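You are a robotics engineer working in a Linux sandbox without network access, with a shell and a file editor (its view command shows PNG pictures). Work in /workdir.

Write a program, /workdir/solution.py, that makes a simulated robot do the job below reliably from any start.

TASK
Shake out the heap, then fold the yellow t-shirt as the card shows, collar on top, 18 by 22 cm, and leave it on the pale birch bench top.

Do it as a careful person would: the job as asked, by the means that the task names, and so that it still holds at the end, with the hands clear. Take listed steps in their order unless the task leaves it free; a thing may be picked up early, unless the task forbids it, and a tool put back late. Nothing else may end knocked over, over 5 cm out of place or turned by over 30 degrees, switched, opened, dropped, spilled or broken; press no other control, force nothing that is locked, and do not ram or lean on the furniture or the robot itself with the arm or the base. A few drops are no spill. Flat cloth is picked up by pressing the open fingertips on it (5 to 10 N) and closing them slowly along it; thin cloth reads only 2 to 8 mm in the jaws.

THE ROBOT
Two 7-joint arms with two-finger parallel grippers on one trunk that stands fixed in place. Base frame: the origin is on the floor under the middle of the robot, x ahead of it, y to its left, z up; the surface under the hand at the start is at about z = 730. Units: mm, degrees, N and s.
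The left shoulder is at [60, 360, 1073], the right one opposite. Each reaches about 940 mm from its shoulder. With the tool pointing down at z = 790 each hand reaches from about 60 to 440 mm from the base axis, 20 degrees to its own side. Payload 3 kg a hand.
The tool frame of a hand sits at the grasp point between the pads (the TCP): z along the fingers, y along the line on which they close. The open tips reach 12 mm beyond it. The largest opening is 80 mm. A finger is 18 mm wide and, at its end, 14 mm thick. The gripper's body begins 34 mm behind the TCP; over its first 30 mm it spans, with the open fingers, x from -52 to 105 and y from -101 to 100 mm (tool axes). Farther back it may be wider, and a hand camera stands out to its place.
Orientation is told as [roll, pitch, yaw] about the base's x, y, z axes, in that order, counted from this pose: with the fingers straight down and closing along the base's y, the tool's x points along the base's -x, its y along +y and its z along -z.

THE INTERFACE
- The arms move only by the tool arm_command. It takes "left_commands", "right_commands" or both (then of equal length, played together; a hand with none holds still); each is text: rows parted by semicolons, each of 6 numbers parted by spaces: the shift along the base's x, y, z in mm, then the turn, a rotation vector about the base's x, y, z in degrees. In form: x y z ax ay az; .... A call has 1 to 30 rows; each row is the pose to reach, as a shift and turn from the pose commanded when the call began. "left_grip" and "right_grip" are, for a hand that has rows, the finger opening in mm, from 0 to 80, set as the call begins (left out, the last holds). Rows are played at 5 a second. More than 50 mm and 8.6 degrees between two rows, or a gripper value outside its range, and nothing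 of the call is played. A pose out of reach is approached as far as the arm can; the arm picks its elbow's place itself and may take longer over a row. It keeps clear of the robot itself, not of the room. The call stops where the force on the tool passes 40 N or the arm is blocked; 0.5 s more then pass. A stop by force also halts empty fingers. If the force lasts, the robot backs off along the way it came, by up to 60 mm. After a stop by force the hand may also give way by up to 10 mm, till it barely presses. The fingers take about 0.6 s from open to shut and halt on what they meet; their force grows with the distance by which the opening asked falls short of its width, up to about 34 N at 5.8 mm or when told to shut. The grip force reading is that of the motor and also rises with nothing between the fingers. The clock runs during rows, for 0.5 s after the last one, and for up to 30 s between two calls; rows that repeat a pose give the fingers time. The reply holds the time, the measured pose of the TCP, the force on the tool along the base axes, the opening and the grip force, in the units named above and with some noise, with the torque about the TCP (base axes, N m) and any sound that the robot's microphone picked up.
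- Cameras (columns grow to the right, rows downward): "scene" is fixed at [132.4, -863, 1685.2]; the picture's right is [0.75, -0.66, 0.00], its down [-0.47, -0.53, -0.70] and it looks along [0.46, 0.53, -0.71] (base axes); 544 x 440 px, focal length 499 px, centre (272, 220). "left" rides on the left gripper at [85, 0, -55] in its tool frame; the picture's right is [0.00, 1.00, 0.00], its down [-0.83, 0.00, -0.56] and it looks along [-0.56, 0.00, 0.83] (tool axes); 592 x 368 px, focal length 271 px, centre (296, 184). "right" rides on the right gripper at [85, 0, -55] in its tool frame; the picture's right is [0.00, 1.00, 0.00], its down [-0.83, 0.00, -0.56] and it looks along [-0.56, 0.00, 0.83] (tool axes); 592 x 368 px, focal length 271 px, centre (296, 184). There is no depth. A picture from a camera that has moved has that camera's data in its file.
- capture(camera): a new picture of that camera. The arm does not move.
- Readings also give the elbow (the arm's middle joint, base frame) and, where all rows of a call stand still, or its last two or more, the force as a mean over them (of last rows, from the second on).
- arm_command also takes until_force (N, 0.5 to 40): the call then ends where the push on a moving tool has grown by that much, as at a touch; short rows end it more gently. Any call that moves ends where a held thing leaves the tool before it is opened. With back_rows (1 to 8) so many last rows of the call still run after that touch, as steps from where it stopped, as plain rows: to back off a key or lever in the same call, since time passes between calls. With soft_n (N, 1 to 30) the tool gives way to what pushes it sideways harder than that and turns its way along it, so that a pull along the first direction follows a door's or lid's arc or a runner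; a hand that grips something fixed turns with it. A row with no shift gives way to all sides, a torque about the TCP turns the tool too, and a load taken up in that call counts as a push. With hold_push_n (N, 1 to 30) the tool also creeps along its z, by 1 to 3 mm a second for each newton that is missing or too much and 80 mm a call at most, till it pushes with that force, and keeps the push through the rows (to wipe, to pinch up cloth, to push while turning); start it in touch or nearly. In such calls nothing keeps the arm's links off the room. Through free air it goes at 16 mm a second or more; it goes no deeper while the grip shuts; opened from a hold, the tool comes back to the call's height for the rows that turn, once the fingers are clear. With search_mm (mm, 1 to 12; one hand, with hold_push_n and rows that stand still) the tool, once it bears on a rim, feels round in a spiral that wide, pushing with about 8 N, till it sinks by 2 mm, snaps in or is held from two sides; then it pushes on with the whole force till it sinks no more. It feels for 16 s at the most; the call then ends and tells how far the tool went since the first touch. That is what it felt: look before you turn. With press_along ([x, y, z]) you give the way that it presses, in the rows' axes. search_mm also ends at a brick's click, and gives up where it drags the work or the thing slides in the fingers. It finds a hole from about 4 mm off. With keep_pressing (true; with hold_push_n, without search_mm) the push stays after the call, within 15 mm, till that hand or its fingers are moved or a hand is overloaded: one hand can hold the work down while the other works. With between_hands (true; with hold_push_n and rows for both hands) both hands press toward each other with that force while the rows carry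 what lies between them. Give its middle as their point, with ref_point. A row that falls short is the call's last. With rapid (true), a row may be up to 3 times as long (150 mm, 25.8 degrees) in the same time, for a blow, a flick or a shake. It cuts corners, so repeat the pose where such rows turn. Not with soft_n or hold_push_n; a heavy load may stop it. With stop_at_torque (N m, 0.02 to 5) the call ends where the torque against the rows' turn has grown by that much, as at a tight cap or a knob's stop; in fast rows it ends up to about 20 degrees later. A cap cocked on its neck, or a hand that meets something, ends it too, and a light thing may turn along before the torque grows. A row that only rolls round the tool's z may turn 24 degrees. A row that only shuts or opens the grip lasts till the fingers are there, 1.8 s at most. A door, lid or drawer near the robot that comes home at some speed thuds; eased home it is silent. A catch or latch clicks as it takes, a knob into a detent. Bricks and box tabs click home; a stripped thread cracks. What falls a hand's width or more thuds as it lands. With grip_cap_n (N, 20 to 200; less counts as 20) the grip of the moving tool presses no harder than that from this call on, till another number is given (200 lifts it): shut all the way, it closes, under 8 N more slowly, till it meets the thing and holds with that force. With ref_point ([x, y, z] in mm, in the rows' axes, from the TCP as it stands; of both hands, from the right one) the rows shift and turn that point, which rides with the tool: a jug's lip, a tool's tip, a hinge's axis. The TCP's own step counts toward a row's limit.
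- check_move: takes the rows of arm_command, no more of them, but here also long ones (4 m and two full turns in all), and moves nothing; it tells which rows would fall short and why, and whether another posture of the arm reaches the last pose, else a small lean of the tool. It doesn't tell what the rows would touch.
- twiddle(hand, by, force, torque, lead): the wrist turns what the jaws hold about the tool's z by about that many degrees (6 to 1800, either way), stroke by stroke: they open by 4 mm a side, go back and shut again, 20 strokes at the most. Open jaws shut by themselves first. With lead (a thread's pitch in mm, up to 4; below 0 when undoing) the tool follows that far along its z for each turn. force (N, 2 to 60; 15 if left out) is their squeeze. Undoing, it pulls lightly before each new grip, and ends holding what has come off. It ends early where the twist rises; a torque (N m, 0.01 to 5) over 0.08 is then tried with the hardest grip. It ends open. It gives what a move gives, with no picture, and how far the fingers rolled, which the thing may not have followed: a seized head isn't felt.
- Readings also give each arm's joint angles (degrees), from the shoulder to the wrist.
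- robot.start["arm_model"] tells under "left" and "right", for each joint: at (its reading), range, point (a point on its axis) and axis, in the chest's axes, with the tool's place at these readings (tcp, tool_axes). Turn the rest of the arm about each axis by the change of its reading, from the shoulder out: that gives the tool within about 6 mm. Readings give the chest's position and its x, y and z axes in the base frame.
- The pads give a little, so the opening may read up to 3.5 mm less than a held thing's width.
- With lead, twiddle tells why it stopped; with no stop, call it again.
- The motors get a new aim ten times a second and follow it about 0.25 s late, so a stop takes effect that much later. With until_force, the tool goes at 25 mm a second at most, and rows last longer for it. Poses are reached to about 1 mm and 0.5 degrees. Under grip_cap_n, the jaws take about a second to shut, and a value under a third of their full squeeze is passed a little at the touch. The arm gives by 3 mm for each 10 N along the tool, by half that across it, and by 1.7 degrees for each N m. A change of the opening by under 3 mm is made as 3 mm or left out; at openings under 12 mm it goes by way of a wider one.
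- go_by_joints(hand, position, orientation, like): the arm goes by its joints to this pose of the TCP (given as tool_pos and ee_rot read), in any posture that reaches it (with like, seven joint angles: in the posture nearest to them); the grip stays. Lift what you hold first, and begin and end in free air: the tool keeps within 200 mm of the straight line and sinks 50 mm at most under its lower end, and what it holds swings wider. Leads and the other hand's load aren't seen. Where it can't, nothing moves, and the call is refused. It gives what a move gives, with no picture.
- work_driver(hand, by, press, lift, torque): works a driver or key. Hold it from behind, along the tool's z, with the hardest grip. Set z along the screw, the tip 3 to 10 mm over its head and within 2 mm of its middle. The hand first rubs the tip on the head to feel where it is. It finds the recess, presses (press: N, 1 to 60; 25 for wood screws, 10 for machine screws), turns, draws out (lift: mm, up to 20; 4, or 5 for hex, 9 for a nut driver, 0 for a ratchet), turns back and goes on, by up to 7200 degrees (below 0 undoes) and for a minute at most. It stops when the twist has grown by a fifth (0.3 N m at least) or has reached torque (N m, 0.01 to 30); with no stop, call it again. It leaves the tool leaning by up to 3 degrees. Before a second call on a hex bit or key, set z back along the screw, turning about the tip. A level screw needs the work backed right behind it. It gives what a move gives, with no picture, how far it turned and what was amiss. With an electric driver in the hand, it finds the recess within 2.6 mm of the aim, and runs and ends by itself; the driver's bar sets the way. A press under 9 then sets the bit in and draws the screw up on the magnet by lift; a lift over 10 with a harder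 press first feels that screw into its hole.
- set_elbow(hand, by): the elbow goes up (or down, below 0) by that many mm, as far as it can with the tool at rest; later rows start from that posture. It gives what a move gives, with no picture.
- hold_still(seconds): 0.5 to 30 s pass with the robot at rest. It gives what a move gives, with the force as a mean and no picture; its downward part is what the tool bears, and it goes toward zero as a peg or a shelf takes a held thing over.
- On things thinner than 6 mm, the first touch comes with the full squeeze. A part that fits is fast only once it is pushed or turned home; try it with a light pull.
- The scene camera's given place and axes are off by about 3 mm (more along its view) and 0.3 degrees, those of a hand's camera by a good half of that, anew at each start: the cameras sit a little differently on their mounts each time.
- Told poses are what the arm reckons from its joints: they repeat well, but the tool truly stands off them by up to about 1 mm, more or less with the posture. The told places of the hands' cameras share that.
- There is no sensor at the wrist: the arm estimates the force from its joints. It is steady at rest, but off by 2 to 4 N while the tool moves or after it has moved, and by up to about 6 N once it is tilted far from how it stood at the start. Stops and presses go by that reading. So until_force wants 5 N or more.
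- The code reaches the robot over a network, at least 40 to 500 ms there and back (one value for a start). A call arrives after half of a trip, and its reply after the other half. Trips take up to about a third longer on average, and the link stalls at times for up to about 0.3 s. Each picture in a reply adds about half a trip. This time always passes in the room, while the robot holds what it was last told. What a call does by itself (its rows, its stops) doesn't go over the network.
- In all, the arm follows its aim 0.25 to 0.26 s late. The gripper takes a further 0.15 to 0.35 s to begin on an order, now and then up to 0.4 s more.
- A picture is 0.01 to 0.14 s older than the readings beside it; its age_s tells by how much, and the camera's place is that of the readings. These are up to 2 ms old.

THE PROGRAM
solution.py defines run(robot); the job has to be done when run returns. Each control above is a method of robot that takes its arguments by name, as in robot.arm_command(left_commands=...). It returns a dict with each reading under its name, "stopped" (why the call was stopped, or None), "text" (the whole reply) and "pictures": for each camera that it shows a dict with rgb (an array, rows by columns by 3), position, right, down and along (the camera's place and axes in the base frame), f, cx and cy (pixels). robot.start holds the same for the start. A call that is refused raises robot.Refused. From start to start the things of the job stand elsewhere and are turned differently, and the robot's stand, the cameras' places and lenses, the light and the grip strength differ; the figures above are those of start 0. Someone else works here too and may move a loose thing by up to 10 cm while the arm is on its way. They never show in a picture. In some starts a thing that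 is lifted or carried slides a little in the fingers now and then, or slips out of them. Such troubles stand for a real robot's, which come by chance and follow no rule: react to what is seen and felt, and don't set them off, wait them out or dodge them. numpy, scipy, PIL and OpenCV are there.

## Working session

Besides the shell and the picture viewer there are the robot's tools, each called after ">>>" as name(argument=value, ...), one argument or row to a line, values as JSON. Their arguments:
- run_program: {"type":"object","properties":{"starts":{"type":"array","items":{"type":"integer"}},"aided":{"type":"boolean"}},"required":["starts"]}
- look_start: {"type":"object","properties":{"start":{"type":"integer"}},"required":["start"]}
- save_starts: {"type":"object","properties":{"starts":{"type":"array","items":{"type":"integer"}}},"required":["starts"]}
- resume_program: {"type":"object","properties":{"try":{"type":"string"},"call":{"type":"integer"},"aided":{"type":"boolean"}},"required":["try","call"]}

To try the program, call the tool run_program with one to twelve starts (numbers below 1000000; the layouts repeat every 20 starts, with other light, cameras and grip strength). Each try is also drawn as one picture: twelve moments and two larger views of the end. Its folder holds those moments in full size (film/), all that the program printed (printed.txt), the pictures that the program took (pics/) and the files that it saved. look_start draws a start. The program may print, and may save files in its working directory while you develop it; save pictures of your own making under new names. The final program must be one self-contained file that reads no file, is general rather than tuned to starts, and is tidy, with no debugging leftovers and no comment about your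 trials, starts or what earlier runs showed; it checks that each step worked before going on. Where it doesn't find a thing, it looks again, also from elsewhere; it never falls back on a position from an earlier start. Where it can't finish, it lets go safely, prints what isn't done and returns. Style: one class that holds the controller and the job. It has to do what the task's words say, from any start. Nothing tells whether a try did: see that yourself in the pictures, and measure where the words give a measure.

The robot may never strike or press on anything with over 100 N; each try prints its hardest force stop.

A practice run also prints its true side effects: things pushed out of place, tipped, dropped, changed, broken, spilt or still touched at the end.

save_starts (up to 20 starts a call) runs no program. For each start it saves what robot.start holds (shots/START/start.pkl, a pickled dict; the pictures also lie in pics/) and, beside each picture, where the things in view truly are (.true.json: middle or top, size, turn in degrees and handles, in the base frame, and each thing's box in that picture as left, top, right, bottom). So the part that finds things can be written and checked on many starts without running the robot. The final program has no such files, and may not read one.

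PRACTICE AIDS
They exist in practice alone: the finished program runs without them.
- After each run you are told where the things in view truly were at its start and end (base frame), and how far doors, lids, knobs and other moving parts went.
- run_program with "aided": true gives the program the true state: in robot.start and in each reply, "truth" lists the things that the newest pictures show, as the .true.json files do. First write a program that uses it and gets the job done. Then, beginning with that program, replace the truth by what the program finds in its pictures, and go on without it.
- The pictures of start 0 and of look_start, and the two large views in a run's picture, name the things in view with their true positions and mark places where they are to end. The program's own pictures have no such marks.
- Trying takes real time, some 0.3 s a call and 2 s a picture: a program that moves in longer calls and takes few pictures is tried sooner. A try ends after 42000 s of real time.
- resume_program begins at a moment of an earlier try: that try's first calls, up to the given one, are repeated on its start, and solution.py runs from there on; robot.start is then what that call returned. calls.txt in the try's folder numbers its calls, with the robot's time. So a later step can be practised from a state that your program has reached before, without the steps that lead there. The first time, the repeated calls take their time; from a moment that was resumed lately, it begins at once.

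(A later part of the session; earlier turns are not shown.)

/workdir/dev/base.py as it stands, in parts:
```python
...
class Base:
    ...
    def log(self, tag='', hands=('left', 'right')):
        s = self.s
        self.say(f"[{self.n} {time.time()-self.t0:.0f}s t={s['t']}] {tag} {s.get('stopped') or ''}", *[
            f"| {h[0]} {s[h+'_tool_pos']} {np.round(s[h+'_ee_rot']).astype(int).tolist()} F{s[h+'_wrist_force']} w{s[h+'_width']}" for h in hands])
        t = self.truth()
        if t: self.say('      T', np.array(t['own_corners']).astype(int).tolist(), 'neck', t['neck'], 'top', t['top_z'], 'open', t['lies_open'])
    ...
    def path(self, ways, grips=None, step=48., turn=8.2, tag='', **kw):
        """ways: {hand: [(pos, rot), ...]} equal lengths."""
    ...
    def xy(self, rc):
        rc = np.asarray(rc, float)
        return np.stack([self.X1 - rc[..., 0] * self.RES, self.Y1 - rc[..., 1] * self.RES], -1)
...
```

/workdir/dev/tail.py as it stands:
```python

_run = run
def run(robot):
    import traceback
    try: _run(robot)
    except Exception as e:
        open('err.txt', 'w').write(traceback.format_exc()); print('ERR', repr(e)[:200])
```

>>> run_program(
  starts=[0,1,3,6],
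  aided=true,
)

```text
start 0: the program ran to its end; ended at 101 s after 45 calls; force stops 0; side effects: none; picture: runs/004_start0/film.png
truly, at the start (base frame, mm): pale birch bench top top [650.0, -30.0, 730.0], turned -90.0 degrees; yellow t-shirt middle [487.0, -99.0, 762.0], its own corners (two of the hem, then the upper outer ends) [[566.0, -95.0, 731.0], [494.0, -104.0, 731.0], [438.0, -1.0, 731.0], [542.0, -176.0, 731.0]], the middle of its top edge [403.0, -77.0, 735.0], 21% lying open; folding card middle [905.0, -131.0, 863.0], turned -84.0 degrees
truly, at the end (base frame, mm): pale birch bench top top [650.0, -30.0, 730.0], turned -90.0 degrees; yellow t-shirt middle [438.0, -4.0, 738.0], its own corners (two of the hem, then the upper outer ends) [[639.0, -169.0, 732.0], [643.0, 150.0, 734.0], [330.0, 230.0, 731.0], [329.0, -221.0, 745.0]], the middle of its top edge [412.0, 1.0, 734.0], 76% lying open; sash of the big window middle [517.0, 694.0, 1465.0], turned to 0.0 degrees (shut 0.0, open 80.0)
truly, parts that move: sash of the big window turns from 0 (shut) to 80 (open) degrees: 0 at the start, 0 to 0 on the way, 0 at the end
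real 848.2295670509338 Thu Dec 31 13:10:07 2026

start 1: the program ran to its end; ended at 89 s after 45 calls; force stops 0; side effects: none; picture: runs/004_start1/film.png
truly, at the start (base frame, mm): pale birch bench top top [650.0, -30.0, 730.0], turned -90.0 degrees; yellow t-shirt middle [487.0, -99.0, 762.0], its own corners (two of the hem, then the upper outer ends) [[566.0, -95.0, 731.0], [494.0, -104.0, 731.0], [438.0, -1.0, 731.0], [542.0, -176.0, 731.0]], the middle of its top edge [403.0, -77.0, 735.0], 21% lying open; folding card middle [902.0, -67.0, 863.0], turned -99.0 degrees
truly, at the end (base frame, mm): pale birch bench top top [650.0, -30.0, 730.0], turned -90.0 degrees; yellow t-shirt middle [404.0, 7.0, 738.0], its own corners (two of the hem, then the upper outer ends) [[534.0, 48.0, 740.0], [315.0, 240.0, 740.0], [576.0, 123.0, 736.0], [336.0, -244.0, 749.0]], the middle of its top edge [494.0, -122.0, 733.0], 57% lying open; sash of the big window middle [517.0, 694.0, 1465.0], turned to 0.0 degrees (shut 0.0, open 80.0)
truly, parts that move: sash of the big window turns from 0 (shut) to 80 (open) degrees: 0 at the start, 0 to 0 on the way, 0 at the end; handle of the big window turns from 0 (shut) to 90 (open) degrees: 0 at the start, 0 to 0 on the way, 0 at the end
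real 845.4712224006653 Thu Dec 31 13:10:07 2026

start 3: the program ran to its end; ended at 85 s after 45 calls; force stops 0; side effects: none; picture: runs/004_start3/film.png
truly, at the start (base frame, mm): pale birch bench top top [650.0, -30.0, 730.0], turned -90.0 degrees; yellow t-shirt middle [493.0, -81.0, 762.0], its own corners (two of the hem, then the upper outer ends) [[414.0, -86.0, 731.0], [486.0, -77.0, 731.0], [542.0, -179.0, 731.0], [438.0, -4.0, 731.0]], the middle of its top edge [577.0, -103.0, 735.0], 20% lying open; folding card middle [923.0, -108.0, 863.0], turned -93.0 degrees
truly, at the end (base frame, mm): pale birch bench top top [650.0, -30.0, 730.0], turned -90.0 degrees; yellow t-shirt middle [411.0, 8.0, 736.0], its own corners (two of the hem, then the upper outer ends) [[326.0, -255.0, 742.0], [523.0, -35.0, 736.0], [336.0, 245.0, 767.0], [593.0, -95.0, 738.0]], the middle of its top edge [492.0, 140.0, 732.0], 59% lying open; sash of the big window middle [517.0, 694.0, 1465.0], turned to 0.0 degrees (shut 0.0, open 80.0)
truly, parts that move: sash of the big window turns from 0 (shut) to 80 (open) degrees: 0 at the start, 0 to 0 on the way, 0 at the end
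real 755.7946100234985 Thu Dec 31 13:10:07 2026

start 6: the program ran to its end; ended at 102 s after 45 calls; force stops 0; side effects: none; picture: runs/004_start6/film.png
truly, at the start (base frame, mm): pale birch bench top top [650.0, -30.0, 730.0], turned -90.0 degrees; yellow t-shirt middle [493.0, -81.0, 762.0], its own corners (two of the hem, then the upper outer ends) [[414.0, -86.0, 731.0], [486.0, -77.0, 731.0], [542.0, -179.0, 731.0], [438.0, -4.0, 731.0]], the middle of its top edge [577.0, -103.0, 735.0], 20% lying open
truly, at the end (base frame, mm): pale birch bench top top [650.0, -30.0, 730.0], turned -90.0 degrees; yellow t-shirt middle [396.0, 40.0, 738.0], its own corners (two of the hem, then the upper outer ends) [[330.0, 240.0, 742.0], [513.0, 47.0, 732.0], [328.0, -216.0, 737.0], [511.0, 214.0, 735.0]], the middle of its top edge [498.0, -44.0, 732.0], 53% lying open; sash of the big window middle [517.0, 694.0, 1465.0], turned to 0.0 degrees (shut 0.0, open 80.0)
truly, parts that move: sash of the big window turns from 0 (shut) to 80 (open) degrees: 0 at the start, 0 to 0 on the way, 0 at the end
real 869.0206589698792 Thu Dec 31 13:10:07 2026
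```

```bash
cd /workdir && cat > dev/mont.py <<'EOF'
#!/usr/bin/env python3
"""mont.py cols width glob... -> tmp/a.png"""
import sys, glob, cv2, numpy as np, re
cols, w = int(sys.argv[1]), int(sys.argv[2])
key=lambda s:[int(t) if t.isdigit() else t for t in re.split(r'(\d+)',s)]
args=sys.argv[3:]; crop=None
if args[0].startswith('crop='): crop=[int(v) for v in args[0][5:].split(',')]; args=args[1:]
fs = [f for g in args for f in sorted(glob.glob(g),key=key)]
ims = []
for f in fs:
    im = cv2.imread(f)
    if crop: im=im[crop[1]:crop[3],crop[0]:crop[2]]
    im = cv2.resize(im, (w, int(im.shape[0] * w / im.shape[1])), interpolation=cv2.INTER_AREA if w<im.shape[1] else cv2.INTER_CUBIC)
    g=np.percentile(im,97); im=np.clip(im*(215/max(g,60)),0,255).astype('u1')
    cv2.putText(im, f.replace('runs/', '').replace('.png', '').replace('pics/', '').replace('start',''), (3, 12), 0, .42, (255, 0, 0), 1)
    ims.append(im)
H = max(i.shape[0] for i in ims)
ims = [np.pad(i, ((0, H - i.shape[0]), (0, 0), (0, 0))) for i in ims]
while len(ims) % cols: ims.append(ims[0] * 0)
cv2.imwrite('/workdir/tmp/a.png', np.vstack([np.hstack(ims[i:i + cols]) for i in range(0, len(ims), cols)]))
EOF
chmod +x dev/mont.py; dev/mont.py 5 380 'runs/004*/o*.png'; grep -v '^      T' runs/004_start0/log.txt | cut -c1-130 | sed -n 1,24p; grep -h -E 'shut|LEN' runs/004_start[136]/log.txt | sed 's/|.*F/ /' | tr '\n' ' '
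```

```text
[1 1s t=2.2]   | r [613.3, -81.4, 1184.5] [0, 31, 0] F[2.7, 2.8, -0.6] w79.9 | l [559.3, 330.1, 1156.5] [0, 34, 0] F[1.8, -2.0, -0
[3 4s t=5.3] over  | r [548.7, -182.5, 788.2] [0, 0, 121] F[1.3, 3.1, 2.0] w49.9
[4 12s t=6.5] down  | r [547.9, -183.4, 745.9] [0, 0, 120] F[1.7, 2.6, 0.7] w49.9
[5 25s t=7.8] press  | r [548.5, -183.4, 744.5] [-1, 0, 121] F[-0.1, 0.6, 6.4] w49.9
[6 90s t=13.6] shut  | r [549.0, -183.3, 744.3] [0, 0, 120] F[0.9, 2.0, 6.8] w3.8
[7 119s t=16.1] lift  | r [468.6, -30.4, 1376.5] [0, -25, 90] F[-0.4, 1.5, -1.7] w3.8 | l [560.5, 379.8, 1156.9] [0, 34, 0] F[0.1,
[8 138s t=18.9] shake  | r [470.6, -30.2, 1379.9] [0, -25, 90] F[-1.7, 1.0, -1.0] w3.8
[10 183s t=23.8] drag  | r [469.7, -380.2, 800.1] [0, 0, 90] F[0.9, 2.0, 0.4] w3.8
[11 210s t=26.2] view  | l [580.4, 31.0, 1157.1] [0, 34, 0] F[0.6, -3.1, -0.6] w79.9
LEN 457.03239491309586
[13 239s t=29.5] over  | l [480.9, 56.0, 786.5] [0, 0, -87] F[-0.3, -0.2, 0.5] w49.9
[14 253s t=30.7] down  | l [481.9, 57.2, 746.2] [0, 0, -88] F[-0.1, -0.3, 0.7] w49.9
[15 264s t=32.0] press  | l [482.0, 57.2, 743.8] [0, 0, -88] F[1.5, 0.0, 7.2] w49.9
[16 322s t=37.8] shut  | l [481.9, 57.2, 743.7] [0, 0, -88] F[-0.4, -0.7, 7.0] w4.8
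[17 355s t=40.1] release  | r [469.6, -389.4, 840.4] [0, 0, 90] F[0.3, 0.5, 0.1] w79.7
[18 384s t=42.6] lift  | l [469.7, 30.4, 1376.3] [0, -24, -90] F[-1.5, -1.3, -0.9] w4.6 | r [559.4, -379.8, 1157.2] [0, 34, 0] F[2
[19 410s t=45.4] shake  | l [470.2, 30.1, 1380.7] [0, -25, -90] F[0.7, -0.6, 0.2] w4.6
[21 461s t=50.3] drag  | l [468.8, 380.2, 799.6] [0, 0, -90] F[0.3, -0.9, -0.2] w4.6
[22 478s t=52.0] view  | r [580.2, -30.7, 1156.8] [0, 34, 0] F[2.0, 1.2, 0.5] w79.7
LEN 450.35578157718817
[24 504s t=54.8] over  | r [398.8, -49.1, 786.6] [0, 0, 45] F[0.9, 2.0, 1.6] w49.9
[25 516s t=55.9] down  | r [398.8, -49.1, 745.9] [0, 0, 45] F[2.2, 1.2, 2.3] w49.9
[26 527s t=57.3] press  | r [398.7, -49.2, 744.1] [0, 0, 45] F[2.2, 0.7, 3.6] w49.9
[27 560s t=60.7] shut  | r [399.4, -47.9, 744.1] [0, 0, 45] F[0.6, 0.8, 6.2] w3.8
[6 82s t=9.3] shut   [0.3, 1.5, 6.7] w4.9 LEN 369.72954980634154 [16 412s t=32.1] shut   [0.5, 1.8, 7.3] w4.1 LEN 474.2681625409827 [27 600s t=53.7] shut   [-2.1, 1.7, 8.3] w3.2 LEN 467.4602442989136 [38 771s t=74.7] shut   [-0.7, 0.4, 5.9] w3.8 [6 78s t=10.0] shut   [-2.1, -2.3, 6.0] w3.1 LEN 354.5295756350942 [16 270s t=27.8] shut   [-3.3, -0.2, 8.2] w3.5 LEN 478.7838134273129 [27 493s t=48.6] shut   [-0.2, -0.5, 7.8] w3.8 LEN 491.14075375598793 [38 671s t=69.7] shut   [-0.9, -2.7, 7.4] w3.1 [6 93s t=14.2] shut   [-2.0, -0.1, 7.0] w4.2 LEN 432.1808070703742 [16 304s t=35.0] shut   [1.1, 1.2, 5.4] w4.2 LEN 482.82374630914745 [27 580s t=62.3] shut   [-0.3, -1.0, 6.9] w4.6 LEN 436.580622565867 [38 777s t=85.9] shut   [2.1, 0.9, 7.6] w5.7 
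```

View /workdir/tmp/a.png

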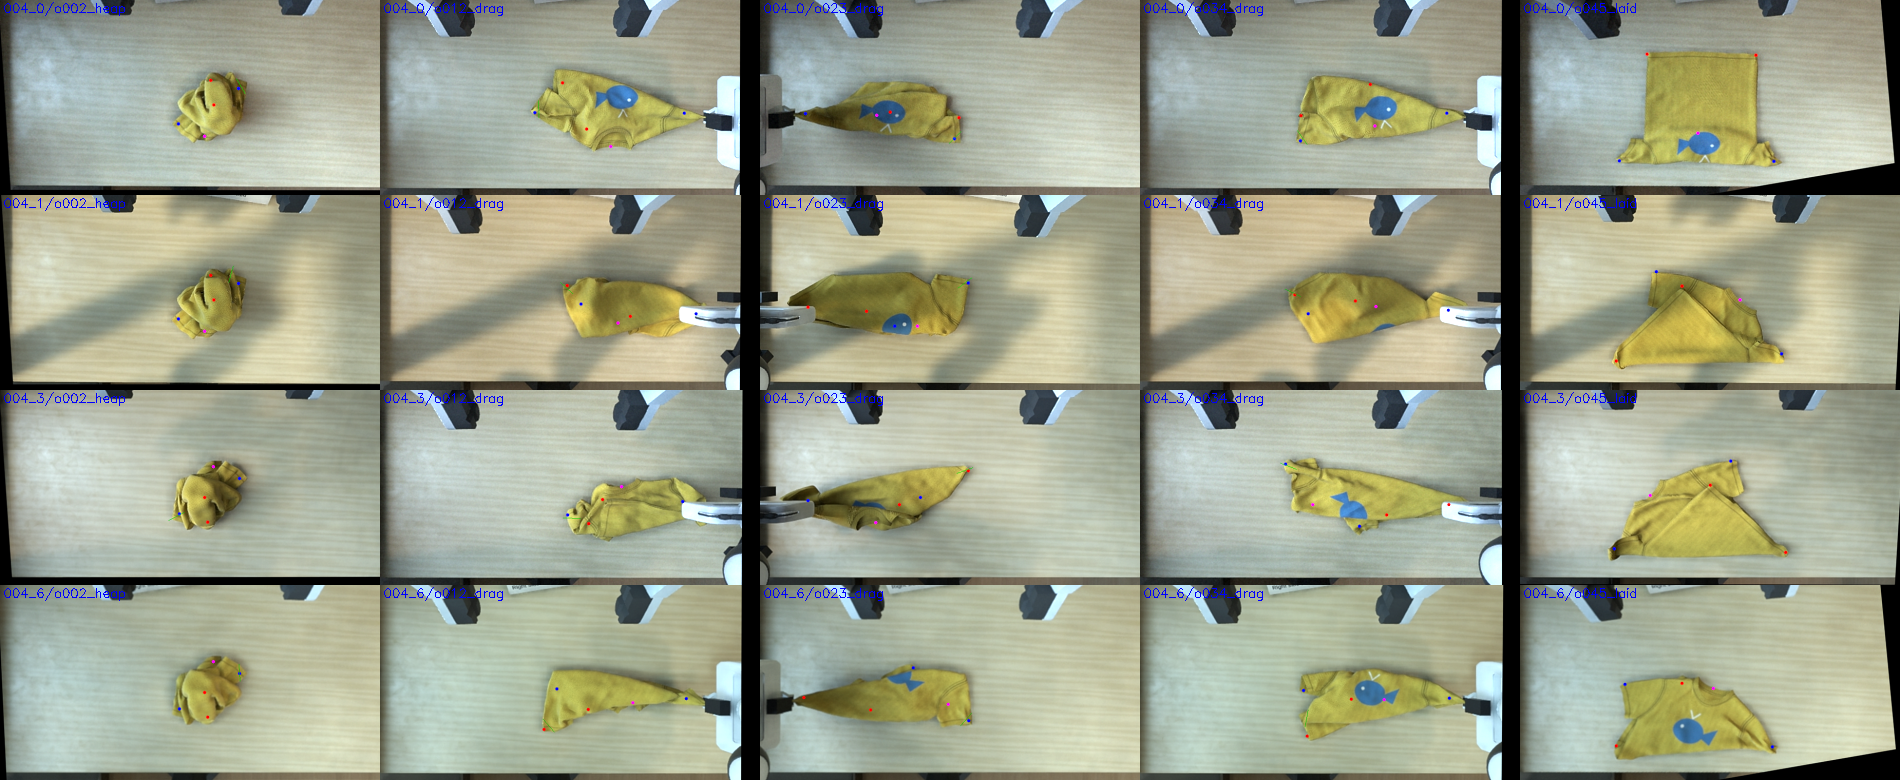

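```bash
cd /workdir
dev/mont.py 2 800 crop=150,60,550,380 runs/004_start[06]/o045*.png
```

```text
(no output)
```

View /workdir/tmp/a.png

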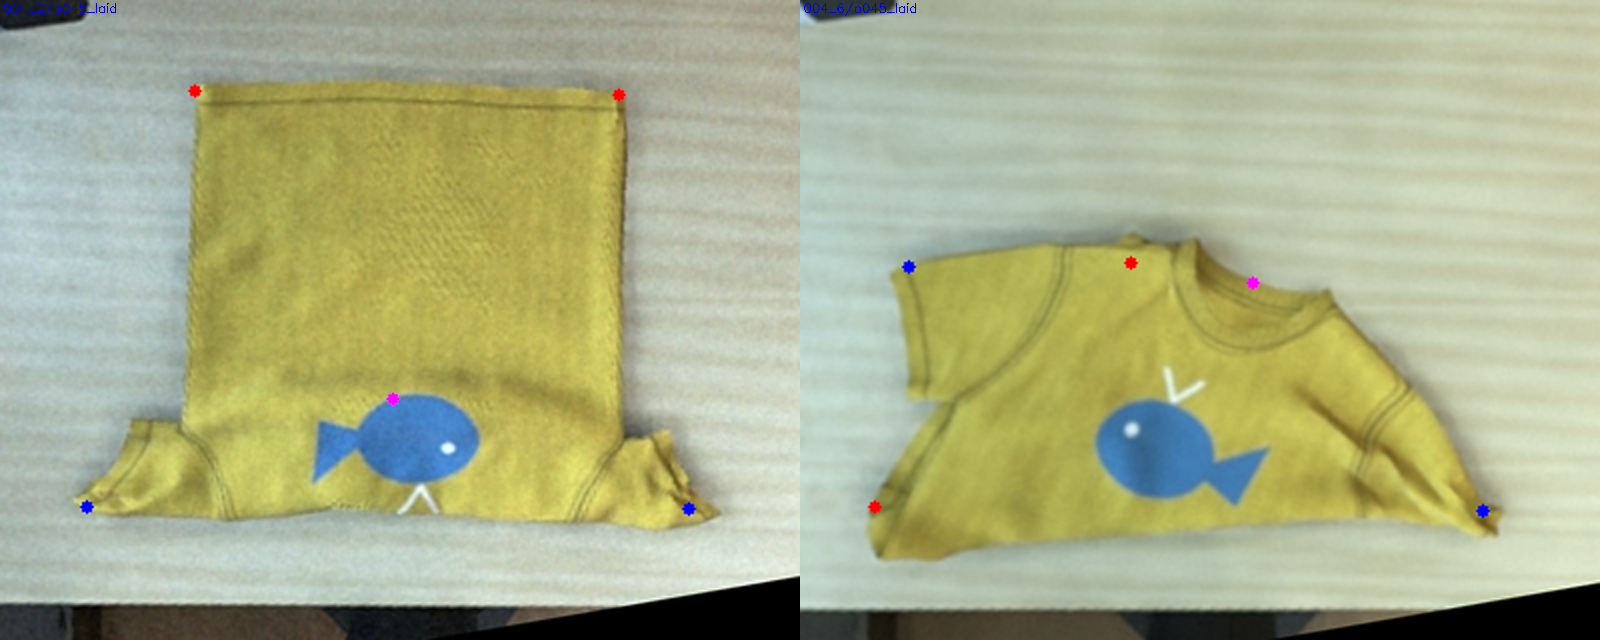

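```bash
cd /workdir && cat > dev/core.py <<'EOF'
"""Shake out a heaped t-shirt, spread it face down, fold it as the card shows and turn it over."""
from types import SimpleNamespace

import cv2
import numpy as np
from scipy import ndimage, optimize
from scipy.spatial.transform import Rotation

SIDE = {"left": 1, "right": -1}
OTHER = {"left": "right", "right": "left"}

# One half of the shirt's pattern in mm: (out from the middle, up from the hem).
HEM, ARMPIT, CUFF_LOW, CUFF_TOP = (161, 0), (163, 252), (200, 238), (250, 320)
SHOULDER, NECK, NAPE = (143, 393), (54, 436), (0, 422)
HALF = [HEM, ARMPIT, CUFF_LOW, CUFF_TOP, SHOULDER, NECK]
PATTERN = np.array(HALF + [NAPE] + [(-u, v) for u, v in HALF[::-1]], float)

# The map is the bench seen from above: rows run toward the robot, columns to its right.
MAP_CORNER = np.array([800.0, 540.0])
MAP_SHAPE = (390, 760)
MAP_STEP = 1.5

TIP = 13.0  # from the TCP to where the fingertips bear


def unit(v):
    return np.asarray(v, float) / np.linalg.norm(v)


def normal(v):
    return np.array([-v[1], v[0]])


def heading(v):
    return np.degrees(np.arctan2(v[1], v[0]))


def direction(degrees):
    return np.array([np.cos(np.radians(degrees)), np.sin(np.radians(degrees))])


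def turn(roll=0.0, pitch=0.0, yaw=0.0):
    return Rotation.from_euler("xyz", [roll, pitch, yaw], degrees=True)


class Mishap(Exception):
    """A step did not come out as it should."""


class ShirtFolder:
    def __init__(self, robot):
        self.robot = robot
        self.state = robot.start
        self.bench = 730.0

    # ------------------------------------------------------------------ moving

    def place(self, hand):
        return np.array(self.state[hand + "_tool_pos"], float)

    def attitude(self, hand):
        return turn(*self.state[hand + "_ee_rot"])

    def above(self, xy, height):
        """The TCP's place with the fingertips that high over a point of the bench."""
        return np.array([xy[0], xy[1], self.bench + TIP + height])

    def command(self, **arguments):
        self.state = self.robot.arm_command(**arguments)

    def move(self, ways, grip=None, step=48.0, **options):
        """Lead each hand through its list of (place, attitude); None keeps the last one."""
        rapid = step > 50
        swing = 20.0 if rapid else 8.0
        rows = {hand: [(self.place(hand), self.attitude(hand))] for hand in ways}
        for goals in zip(*ways.values()):
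            legs = {}
            for hand, (place, attitude) in zip(ways, goals):
                p, r = rows[hand][-1]
                legs[hand] = (p, r, np.zeros(3) if place is None else place - p,
                              np.zeros(3) if attitude is None else (attitude * r.inv()).as_rotvec())
            count = int(np.ceil(max(max(np.linalg.norm(shift) / step, np.degrees(np.linalg.norm(spin)) / swing, 1)
                                    for _, _, shift, spin in legs.values())))
            for hand, (p, r, shift, spin) in legs.items():
                rows[hand] += [(p + shift * k / count, Rotation.from_rotvec(spin * k / count) * r)
                               for k in range(1, count + 1)]
        for first in range(1, len(rows[hand]), 30):
            arguments = dict(options, rapid=True) if rapid else dict(options)
            for hand in ways:
                p0, r0 = self.place(hand), self.attitude(hand)
                arguments[hand + "_commands"] = "; ".join(
                    " ".join(f"{x:.2f}" for x in [*(p - p0), *(r * r0.inv()).as_rotvec(degrees=True)])
                    for p, r in rows[hand][first:first + 30])
                if grip is not None:
                    arguments[hand + "_grip"] = grip
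            self.command(**arguments)
            if self.state["stopped"]:
                raise Mishap(f"a move was stopped ({self.state['stopped']})")

    def closing_along(self, hand, line):
        """Fingers down and closing along this line, with the camera on the hand's own side."""
        middle = -60 * SIDE[hand]
        return turn(yaw=(heading(line) - middle) % 180 - 90 + middle)

    def pinch(self, spots, opening=44, push=7):
        """Press the open fingertips on the cloth at each hand's (point, attitude) and close them."""
        self.move({h: [(self.above(p, 130), r), (self.above(p, 50), r)] for h, (p, r) in spots.items()},
                  grip=opening, step=110)
        self.move({h: [(self.above(p, 14), r), (self.above(p, 5), r)] for h, (p, r) in spots.items()})
        self.move({h: [(None, None)] * 4 for h in spots}, hold_push_n=push)
        self.move({h: [(None, None)] for h in spots}, grip=0, hold_push_n=push)
        self.check_hold(spots)

    def check_hold(self, hands):
        for hand in hands:
            if self.state[hand + "_width"] < 0.8:
                raise Mishap(f"the {hand} hand holds no cloth")

    def let_go(self, hands, opening=80):
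        self.move({h: [(None, None)] * 4 + [(self.place(h) + [0, 0, dz], None) for dz in (15, 45, 90)]
                   for h in hands}, grip=opening)

    # ------------------------------------------------------------------ seeing

    @staticmethod
    def to_bench(cells):
        return MAP_CORNER - np.asarray(cells, float) * MAP_STEP

    def viewpoint(self, x, y, height):
        """The pose that has the hand's camera look straight down from there."""
        attitude = turn(pitch=32)
        return np.array([x, y, self.bench + height]) - attitude.apply([-85, 0, 55]), attitude

    @staticmethod
    def project(picture, points):
        rays = points - picture["position"]
        scale = picture["f"] / np.maximum(rays @ picture["along"], 1)
        return (np.float32(picture["cx"] - 0.5 + scale * (rays @ picture["right"])),
                np.float32(picture["cy"] - 0.5 + scale * (rays @ picture["down"])))

    def photograph(self, hand):
        """A picture from a hand's camera, blackened where its open fingers hide the bench."""
        picture = dict(self.robot.capture(camera=hand)["pictures"][hand])
        tips = self.place(hand) + self.attitude(hand).apply([[-12, -35, -15], [-12, 35, -15]])
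        columns, rows = np.int32(self.project(picture, tips))
        picture["rgb"] = np.maximum(picture["rgb"], 1)
        picture["rgb"][rows[0]:, :columns[0]] = 0
        picture["rgb"][rows[1]:, columns[1]:] = 0
        return picture

    def rectify(self, picture, height):
        """The picture drawn on the map, for things that high over the bench, and where it is valid."""
        points = np.dstack([self.to_bench(np.moveaxis(np.indices(MAP_SHAPE), 0, -1)),
                            np.full(MAP_SHAPE, self.bench + height)])
        columns, rows = self.project(picture, points)
        valid = cv2.remap(np.float32(picture["rgb"][..., 0] > 0), columns, rows, cv2.INTER_LINEAR) > 0.999
        return cv2.remap(np.float32(picture["rgb"]), columns, rows, cv2.INTER_LINEAR), valid

    def segment(self, image, valid):
        red, green, blue = np.moveaxis(np.log(cv2.GaussianBlur(image, (0, 0), 0.7) + 4), -1, 0)
        yellowness = np.minimum(red, green) - blue
        blueness = blue - red
        yellow = ndimage.binary_opening(valid & (yellowness > np.median(yellowness[valid]) + 0.3), np.ones((3, 3)))
        labels, count = ndimage.label(yellow)
        cloth = labels == 1 + np.argmax(np.bincount(labels.ravel(), minlength=2)[1:])
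        motif = ndimage.binary_opening(valid & (blueness > np.median(blueness[valid]) + 0.75), np.ones((3, 3)))
        motif &= ndimage.distance_transform_edt(~cloth) * MAP_STEP < 40
        seam = ndimage.binary_closing(cloth | motif, iterations=3) & ndimage.binary_dilation(motif, iterations=4)
        cloth = ndimage.binary_fill_holes(cloth | seam)
        return SimpleNamespace(image=image, valid=valid, cloth=cloth,
                               points=self.to_bench(np.argwhere(cloth)), motif=self.to_bench(np.argwhere(motif)))

    def look(self, hand="right", x=580, y=0, height=560, alone=False):
        """Map the shirt from above; unless alone, the other hand gets out of the way."""
        ways = {hand: [self.viewpoint(x, y, height)]}
        if not alone:
            ways[OTHER[hand]] = [(self.above((400, -400 * SIDE[hand]), 450), turn(yaw=45 * SIDE[hand]))]
        self.move(ways, grip=80, step=110)
        return self.segment(*self.rectify(self.photograph(hand), 3))

    @staticmethod
    def fold_pattern(angle, offset):
        """The pattern folded along a line: the part that stays and the part that is turned over."""
        across = direction(angle)
        beyond = (PATTERN - PATTERN.mean(0)) @ across - offset
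        stays, turned = [], []
        for p, q, a, b in zip(PATTERN, np.roll(PATTERN, -1, 0), beyond, np.roll(beyond, -1)):
            if a > 0:
                turned.append(p - 2 * a * across)
            else:
                stays.append(p)
            if (a > 0) != (b > 0):
                stays.append(p + (q - p) * a / (a - b))
                turned.append(stays[-1])
        return [np.array(part) for part in (stays, turned) if part]

    def fit(self, view, folded=True):
        """Explain the outline as the pattern, lying flat or folded along one line."""
        shrink = 3
        target = cv2.resize(np.uint8(view.cloth[:, :-1]) * 255, None, fx=1 / shrink, fy=1 / shrink,
                            interpolation=cv2.INTER_AREA)
        target = cv2.blur(target, (3, 3))

        def lay(points, x, y, yaw):
            return np.array([x, y]) + points @ np.array([-normal(direction(yaw)), direction(yaw)])

        def draw(parts, *pose):
            canvas = np.zeros_like(target)
            for part in parts:
                cells = ((MAP_CORNER - lay(part, *pose)) / MAP_STEP - (shrink - 1) / 2) / shrink
                cv2.fillPoly(canvas, [np.int32(np.round(cells[:, ::-1] * 16))], 255, cv2.LINE_8, 4)
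            return canvas

        def misfit(parts, *pose):
            return cv2.norm(cv2.blur(draw(parts, *pose), (3, 3)), target, cv2.NORM_L1) / total

        total = max(float(target.sum()), 1.0)
        folds = [(0, 400)]
        if folded:
            folds += [(angle, offset) for angle in range(0, 360, 15) for offset in (0, 40, 80, 130)]
        guesses = []
        for fold in folds:
            parts = self.fold_pattern(*fold)
            home = self.to_bench(np.array(MAP_SHAPE) / 2) - lay(np.vstack(parts).mean(0), 0, 0, 90)
            middle = self.to_bench(np.argwhere(draw(parts, *home, 90)).mean(0) * shrink + 1) - home
            poses = [(*(view.points.mean(0) - lay(middle, 0, 0, yaw)), yaw) for yaw in range(0, 360, 15)]
            guesses.append(min((misfit(parts, *pose), pose + fold) for pose in poses))
        results = [optimize.minimize(lambda q: misfit(self.fold_pattern(*q[3:]), *q[:3]), guess, method="Nelder-Mead",
                                     options={"initial_simplex": guess + np.vstack([np.zeros(5), np.diag([15, 15, 6, 6, 15])]),
                                              "xatol": 0.3, "fatol": 1e-3, "maxfev": 300})
                   for _, guess in guesses[:1] + sorted(guesses[1:])[:8]]
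        best = min(results, key=lambda result: result.fun)
        pose, (angle, offset) = best.x[:3], best.x[3:]
        parts = [np.float32(lay(part, *pose)) for part in self.fold_pattern(angle, offset)]

        def locate(point):
            """Where a point of the pattern lies, whether it is turned over and how clear it is of other layers."""
            beyond = max((point - PATTERN.mean(0)) @ direction(angle) - offset, 0)
            place = lay(point - 2 * beyond * direction(angle), *pose)
            others = parts[:1] if beyond else parts[1:]
            return SimpleNamespace(place=place, turned=beyond > 0, clear=min(
                [-cv2.pointPolygonTest(part, tuple(place), True) for part in others], default=np.inf))

        return SimpleNamespace(misfit=best.fun, flat_misfit=results[0].fun, parts=parts, locate=locate, q=best.x)
EOF
cat > tmp/f.py <<'EOF'
import sys,glob,time; sys.path.insert(0,'dev')
from core import *
s=ShirtFolder(SimpleNamespace(start={}))
for i,f in enumerate(sorted(glob.glob('runs/004*/o045*'))+sorted(glob.glob('runs/004*/o034*'))):
    im=cv2.imread(f); rgb=np.float32(im[...,::-1]); v=s.segment(rgb,im.max(2)>0)
    t=time.time(); F=s.fit(v); print(f,round(time.time()-t,1),round(F.misfit,3),round(F.flat_misfit,3),F.q.round(0),len(v.motif),[round(F.locate(np.array(p)*[k,1]).clear) for p in (HEM,CUFF_TOP) for k in (1,-1)])
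    for p in F.parts: cv2.polylines(im,[np.int32((MAP_CORNER-p)/MAP_STEP)[:,::-1].copy()],True,(0,0,255))
    cv2.imwrite(f'tmp/f{i}.png',im)
EOF
python3 tmp/f.py; dev/mont.py 4 400 crop=150,60,700,380 'tmp/f?.png'; tail -8 runs/004_start0/log.txt | grep -v '^   ' | cut -c1-40
```

```text
runs/004_start0/o045_laid.png 0.4 0.051 0.344 [644.  10. 180.  90.  34.] 2164 [228, 228, 2, 1]
runs/004_start1/o045_laid.png 0.4 0.132 0.63 [184. 194. 314. 317.  78.] 59 [-39, 0, 29, 70]
runs/004_start3/o045_laid.png 0.4 0.077 0.625 [ 192. -135.   44.  226.   85.] 62 [9, -40, 88, 25]
runs/004_start6/o045_laid.png 0.4 0.187 0.665 [127. 158. 334. 301.  69.] 2274 [27, 92, 25, 72]
runs/004_start0/o034_drag.png 0.4 0.34 1.371 [ 394. -339.   91.  180.    1.] 2239 [2, 0, 3, -1]
runs/004_start1/o034_drag.png 0.4 0.333 1.431 [ 572. -320.   90.   -0.   -0.] 208 [1, 0, 1, 0]
runs/004_start3/o034_drag.png 0.4 0.445 1.508 [ 352. -285.   75.  180.   -0.] 1618 [1, 1, 1, 1]
runs/004_start6/o034_drag.png 0.4 0.42 1.49 [ 451. -353.  105.  180.   -0.] 2250 [1, 1, 1, 1]
[40 807s t=90.7] shake2  | l [560.2, 216
[42 837s t=94.9] lay  | l [329.2, 217.5,
[43 846s t=97.4] release  | l [330.7, 21
[44 848s t=101.0]   | r [592.5, -20.3, 1
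```

View /workdir/tmp/a.png

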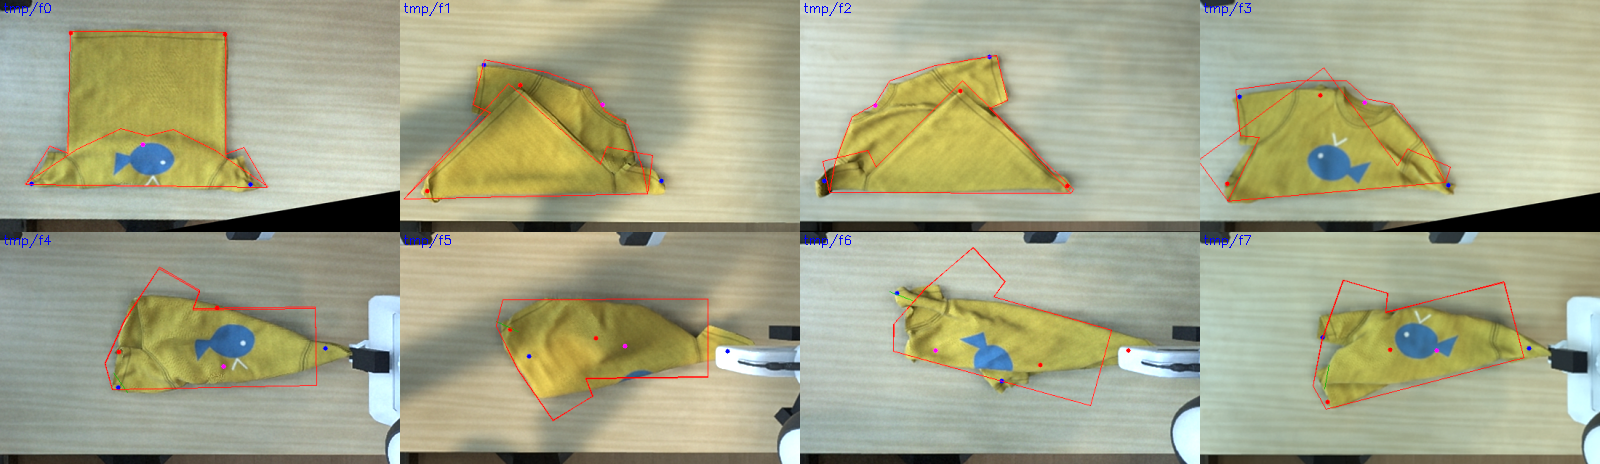

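```bash
cd /workdir && cat >> dev/core.py <<'EOF'

    @staticmethod
    def tip_near(view, guess, outward, radius=60):
        """The point of the cloth near the guess that stands out farthest that way."""
        distance = np.linalg.norm(view.points - guess, axis=1)
        near = view.points[distance < distance.min() + radius]
        return near[np.argmax(near @ outward)]

    @staticmethod
    def inside_tip(view, tip, depth=20):
        near = view.points[np.linalg.norm(view.points - tip, axis=1) < 40]
        return tip + depth * unit(near.mean(0) - tip)

    def measure(self, view, body=(20, 220)):
        """The frame of a shirt that lies lengthwise, from its two sides over that stretch from the near end."""
        along = np.array([1.0, 0.0])
        for _ in range(3):
            u, v = view.points @ normal(along), view.points @ along
            near = np.percentile(v, 0.5) - 1
            levels = near + np.arange(*body, 5)
            sides = np.array([[u[abs(v - level) < 2].min(), u[abs(v - level) < 2].max()] for level in levels])
            slope = np.polyfit(levels, sides.mean(1), 1)[0]
            middle = np.median(sides.mean(1))
            origin = near * along + middle * normal(along)
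            frame = SimpleNamespace(origin=origin, along=along, u=u - middle, v=v - near, sides=sides - middle)
            along = unit(along + slope * normal(along))
        frame.at = lambda u, v: frame.origin + u * normal(frame.along) + v * frame.along
        return frame

    # ------------------------------------------------------------------ shaking out and spreading

    def reaching(self, hand, place, attitude):
        """That pose, with the fingers leant outward as far as the arm needs to get there."""
        offset = np.array(place, float) - [60, 360 * SIDE[hand], 1073]
        for lean in np.radians(np.arange(0, 61, 3)):
            wrist = (np.linalg.norm(offset[:2]) - 207 * np.sin(lean) - 88 * np.cos(lean),
                     offset[2] + 207 * np.cos(lean) - 88 * np.sin(lean))
            if np.hypot(*wrist) < 695:
                break
        axis = np.append(-normal(unit(offset[:2])), 0)
        return np.array(place, float), Rotation.from_rotvec(lean * axis) * attitude

    def shake(self, hands):
        self.move({h: [(self.place(h) - [0, 0, drop], None) for drop in (110, 110, 0, 0) * 2 + (0,)] for h in hands},
                  step=140)
        self.check_hold(hands)

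    def trail(self, hand):
        """Lift the shirt with one hand, shake it and draw it out on the bench toward that hand's side."""
        side = SIDE[hand]
        grasp = turn(yaw=-90 * side)
        top = self.above((480, -60 * side), 610)
        self.move({hand: [self.reaching(hand, top, grasp)], OTHER[hand]: [self.viewpoint(520, -380 * side, 520)]}, step=80)
        self.shake([hand])
        self.move({hand: [self.reaching(hand, self.above((480, y * side), height), grasp)
                          for y, height in ((-110, 530), (130, 270), (380, 60))]})
        self.check_hold([hand])

    def lay_down(self, drop, start=(740, 0), end=(300, 0)):
        """Lift the shirt, which hangs that far, between both hands, shake it and draw it onto the bench."""
        start, end = np.array(start, float), np.array(end, float)
        left, right = self.place("left")[:2], self.place("right")[:2]
        half = np.linalg.norm(left - right) / 2

        def hold(middle, height, yaw):
            return {h: self.reaching(h, self.above(middle + s * half * direction(yaw + 90), height), turn(yaw=yaw - 90 * s))
                    for h, s in SIDE.items()}

        def both(holds, **options):
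            self.move({h: [poses[h] for poses in holds] for h in SIDE}, **options)

        first, last = heading(-normal(left - right)), heading(start - end)
        middle = (left + right) / 2
        both([hold(middle + (start - middle) * k * k, (drop + 130) * k, first + (last - first) * k)
              for k in np.linspace(0.1, 1, 7)], step=100)
        self.shake(SIDE)
        both([hold(start + (end - start) * k, 20 + drop * (1 - k), last) for k in np.linspace(0, 1, 15)]
             + [hold(end, 6, last)])
        self.check_hold(SIDE)
        self.let_go(SIDE, 60)

    def shake_out(self, view):
        """Hand the shirt over, each time to the point that hung lowest, and lay it out between the last two."""
        middle = view.points.mean(0)
        tip = view.points[np.argmax(np.linalg.norm((view.points - middle) * [0.8, 1], axis=1))]
        hand = "left" if tip[1] > 0 else "right"
        for passes_left in (2, 1, 0):
            spot = self.inside_tip(view, tip)
            self.pinch({hand: (spot, self.closing_along(hand, normal(tip - spot)))}, opening=50)
            if not passes_left:
                break
            if self.state[OTHER[hand] + "_width"] < 20:
                self.let_go([OTHER[hand]])
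            self.trail(hand)
            view = self.look(OTHER[hand], 550, -30 * SIDE[hand], 520, alone=True)
            tip = view.points[np.argmax(np.linalg.norm(view.points - self.place(hand)[:2], axis=1))]
            hand = OTHER[hand]
        self.lay_down(340, start=(690, 0), end=(330, 0))

    def take_pair(self, left, right, opening=44):
        yaw = heading(-normal(left - right))
        self.pinch({"left": (left, turn(yaw=yaw - 90)), "right": (right, turn(yaw=yaw + 90))}, opening)

    def spread(self):
        """Work the shirt until it lies open and face down, with the collar away from the robot."""
        for _ in range(12):
            view = self.look()
            lie = self.fit(view)
            hems, cuffs = ([lie.locate(np.array(point) * [s, 1]) for s in (1, -1)] for point in (HEM, CUFF_TOP))
            flat, face_up = lie.flat_misfit < 0.1, len(view.motif) * MAP_STEP ** 2 > 2500
            if lie.misfit > 0.25:
                self.shake_out(view)
            elif min(hem.clear for hem in hems) > 40 and hems[0].turned == hems[1].turned:
                middle = (hems[0].place + hems[1].place) / 2
                up = unit(view.points.mean(0) - middle)
                if flat and not face_up and abs(heading(up)) < 8 and np.linalg.norm(middle - (290, 0)) < 40:
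                    return view
                corners = [self.tip_near(view, middle + s * HEM[0] * normal(up), s * normal(up) - up) for s in (1, -1)]
                left, right = [self.inside_tip(view, corner) for corner in corners[::-1 if face_up else 1]]
                if (flat or face_up) and unit(left - right)[1] > -0.25:
                    self.take_pair(left, right)
                    self.lay_down(420)
                else:
                    self.take_pair(*sorted((left, right), key=lambda p: -p[1]))
                    self.lay_down(420, start=(505, -340), end=(505, 90))
            else:
                middle = view.points.mean(0)
                tips = [self.tip_near(view, cuff.place, cuff.place - middle) for cuff in cuffs]
                self.take_pair(*sorted((self.inside_tip(view, tip) for tip in tips), key=lambda p: -p[1]))
                self.lay_down(340, start=(690, 0), end=(320, 0))
        raise Mishap("the shirt would not lie open")
EOF
cat > dev/hooks.py <<'EOF'

import os, time, pickle
START = int(os.getcwd().split('start')[-1].split('_')[0]) if 'start' in os.getcwd() else 0
def px(p): return tuple(int(round(v)) for v in ((MAP_CORNER - np.array(p[:2])) / MAP_STEP)[::-1])

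class Dev(ShirtFolder):
    def __init__(self, robot):
        super().__init__(robot)
        self.t0 = time.time(); self.n = 0; self.f = open('log.txt', 'w'); self.tr = None; self.im = None
        if 'left_tool_pos' not in self.state:
            self.state = robot.hold_still(seconds=0.5); self.n += 1
    def say(self, *a): print(*a, file=self.f, flush=True)
    def truth(self, s):
        for t in s.get('truth') or []:
            if 'shirt' in t['name']: self.tr = t
    def command(self, **a):
        import inspect
        goal = {h: self.place(h) + [float(v) for v in a[h + '_commands'].split(';')[-1].split()[:3]] for h in SIDE if h + '_commands' in a}
        super().command(**a); self.n += 1
        s = self.state; self.truth(s)
        tag = '<'.join([f.function for f in inspect.stack()[1:6] if f.function not in ('move', 'both', 'run', '_run', '<module>')][:2])
        self.say(f"[{self.n} {time.time()-self.t0:.0f}s t={s['t']}] {tag} {s.get('stopped') or ''}", *[
            f"| {h[0]} {np.round(s[h+'_tool_pos']).astype(int).tolist()} {np.round(s[h+'_ee_rot']).astype(int).tolist()} F{s[h+'_wrist_force'][2]} w{s[h+'_width']}"
            + (f" SHORT{np.linalg.norm(g - self.place(h)):.0f}" if np.linalg.norm(g - self.place(h)) > 8 and 'hold_push_n' not in a else '') for h, g in goal.items()])
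        extra = [l for l in s['text'].split('\n') if not l.startswith(('t:', 'left_', 'right_', 'chest')) and 'joints allow' not in l]
        if extra: self.say('     NOTE', extra)
    def photograph(self, hand):
        p = super().photograph(hand); self.n += 1
        return p
    def segment(self, image, valid, *a, **k):
        v = super().segment(image, valid, *a, **k)
        self.im = np.uint8(np.clip(image, 0, 255))[..., ::-1].copy(); self.name = f'o{self.n:03d}.png'
        cv2.imwrite(f'raw{self.n:03d}.png', np.maximum(self.im, 1) * valid[..., None])
        if self.tr:
            for c, col in zip(self.tr['own_corners'] + [self.tr['neck']], [(0, 0, 255)] * 2 + [(255, 0, 0)] * 2 + [(255, 0, 255)]):
                cv2.circle(self.im, px(c), 2, col, -1)
            self.say(f'  LOOK {self.n} top', self.tr['top_z'], 'open', self.tr['lies_open'], np.array(self.tr['own_corners']).astype(int).tolist(), self.tr['neck'])
        cv2.imwrite(self.name, self.im)
        return v
    def fit(self, view, *a, **k):
        F = super().fit(view, *a, **k)
        self.say(f'  FIT {self.n}', round(F.misfit, 3), round(F.flat_misfit, 3), 'motif', len(view.motif))
        for p in F.parts: cv2.polylines(self.im, [np.int32([px(q) for q in p])], True, (0, 0, 255))
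        cv2.imwrite(self.name, self.im)
        return F
    def pinch(self, spots, opening=44, **k):
        if self.im is not None:
            for p, r in spots.values():
                d = r.apply([0, 1, 0])[:2] * opening / 2
                cv2.line(self.im, px(p - d), px(p + d), (0, 130, 0), 1)
            cv2.imwrite(self.name, self.im)
        return super().pinch(spots, opening, **k)
EOF
cat > dev/fold1.py <<'EOF'

class Exp(Dev):
    def swing(self, arcs, rise=0.8, low=8, n=14):
        """arcs: {hand: (from xy, to xy, first attitude, last attitude)}; the points are those of the fingertips."""
        ways = {}
        for h, (a, b, r0, r1) in arcs.items():
            spin = (r1 * r0.inv()).as_rotvec(); R = np.linalg.norm(b - a) / 2
            ways[h] = []
            for k in np.linspace(0, 1, n + 1)[1:]:
                r = Rotation.from_rotvec(spin * k) * r0
                ways[h].append((self.above(a + (b - a) * (1 - np.cos(np.pi * k)) / 2, rise * R * np.sin(np.pi * k) + low * k), r))
        self.move(ways)
        self.check_hold(arcs)
    def tilt(self, fr, axis, deg): return Rotation.from_rotvec(np.radians(deg) * np.append(axis, 0))
    def fold_side(self, fr, view, s, mode, line=92):
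        own = 'left' if s > 0 else 'right'; oth = OTHER[own]
        n = normal(fr.along); yaw = heading(fr.along)
        corner = self.tip_near(view, fr.at(s * HEM[0], 0), s * n - fr.along)
        cuff = self.tip_near(view, fr.at(s * CUFF_TOP[0], CUFF_TOP[1]), s * n)
        a = {oth: corner - s * n * mode['inset'] + fr.along * mode['up'], own: self.inside_tip(view, cuff, 18)}
        mirror = lambda p: p - 2 * n * ((p - fr.at(s * line, 0)) @ n)
        base = {h: turn(yaw=yaw - SIDE[h] * mode['yaw'][h == own]) for h in SIDE}
        t0 = {h: self.tilt(fr, fr.along, -s * mode['tilt'][0]) * base[h] for h in SIDE}
        t1 = {h: self.tilt(fr, fr.along, s * mode['tilt'][1]) * base[h] for h in SIDE}
        self.pinch({h: (a[h], t0[h]) for h in SIDE}, mode['w'])
        self.swing({h: (a[h], mirror(a[h]), t0[h], t1[h]) for h in SIDE})
        self.move({h: [(None, None)] * 4 + [(self.place(h) + [0, -s * dy, dz], None) for dy, dz in ((10, 5), (25, 15), (40, 50), (40, 95))] for h in SIDE}, grip=50)
    def fold_across(self, fr, v0, v1, tilt=(0, 0), w=44, u=72, rise=0.8, low=12):
        yaw = heading(fr.along); n = normal(fr.along); d = np.sign(v1 - v0)
        base = {h: self.tilt(fr, fr.along, -s * 12) * turn(yaw=yaw - s * 90) for h, s in SIDE.items()}
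        self.pinch({h: (fr.at(s * u, v0), base[h]) for h, s in SIDE.items()}, w)
        self.swing({h: (fr.at(s * u, v0), fr.at(s * u, v1), base[h], self.tilt(fr, n, d * tilt[1]) * base[h]) for h, s in SIDE.items()}, rise, low, 18)
        self.move({h: [(None, None)] * 4 + [(self.place(h) + [d * dx, 0, dz], None) for dx, dz in ((10, 5), (25, 15), (35, 50), (35, 95))] for h in SIDE}, grip=36)

MODES = [dict(yaw=(90, 90), tilt=(0, 0), inset=10, up=16, w=40),
         dict(yaw=(90, 90), tilt=(22, 28), inset=8, up=16, w=40),
         dict(yaw=(0, 0), tilt=(0, 0), inset=10, up=14, w=36),
         dict(yaw=(0, 90), tilt=(0, 20), inset=8, up=14, w=28)]

def job(b, mode):
    view = b.spread()
    fr = b.measure(view)
    b.fold_side(fr, view, 1, mode)
    view = b.look()
    b.fold_side(fr, view, -1, mode)
    view = b.look()
    fr = b.measure(view, (20, 380)); L = fr.v.max()
    b.say('  STRIP', np.median(fr.sides, 0), L)
    b.fold_across(fr, 14, L - 36, tilt=(0, 25), w=40)
    view = b.look()
    fr = b.measure(view, (20, 180)); L = fr.v.max()
    b.say('  PACK', np.median(fr.sides, 0), L)
    b.fold_across(fr, L - 50, -(L - 50), tilt=(0, 25), w=60)
    view = b.look()
    fr = b.measure(view, (40, 200)); L = fr.v.max()
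    b.say('  PACK', np.median(fr.sides, 0), L)
EOF
cat > dev/dry.py <<'EOF'

class Dry(Exp):
    seq = []
    def check_hold(self, hands): pass
    def segment(self, image, valid):
        if not self.seq: return super().segment(image, valid)
        polys, fish = self.seq.pop(0)
        im = image.copy()
        im[:, 600:] = np.median(im[valid], 0)
        for p in polys: cv2.fillPoly(im, [np.int32([px(q) for q in p])], (150, 140, 50))
        if fish: cv2.circle(im, px(fish), 28, (40, 80, 160), -1)
        return super().segment(im, valid)
def L(fold, x, y, yaw): return [np.array([x, y]) + p @ np.array([-normal(direction(yaw)), direction(yaw)]) for p in ShirtFolder.fold_pattern(*fold)]
def box(a, b): return [np.array([[a, 90], [b, 90], [b, -90], [a, -90]])]
def run(robot):
    b = Dry(robot)
    b.pinch({'right': (np.array([490, -130.]), turn())}, 80)
    b.move({'right': [(np.array([490, -130, 850.]), None), (np.array([600, -540, 850.]), None), (np.array([720, -540, 800.]), None)]}, step=100); b.let_go(['right'])
    flat = L((0, 400), 288, 0, 0)
    b.seq = [(L((226, 85), 192, -135, 44), None), (L((90, 34), 644, 10, 180), None), (L((0, 400), 505, 104, -90), (505, -170)),
             (L((0, 400), 505, 104, -90), None), (flat, None), (flat, None), (box(288, 724), None), (box(500, 724), None), (box(290, 510), None)]
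    job(b, MODES[START % 4])
EOF
cat > dev/mk.sh <<'EOF'
#!/bin/bash
cd /workdir; cat dev/core.py dev/hooks.py "$@" dev/tail.py > solution.py; python3 -m py_compile solution.py
EOF
dev/mk.sh dev/fold1.py dev/dry.py
```

```text
(no output)
```

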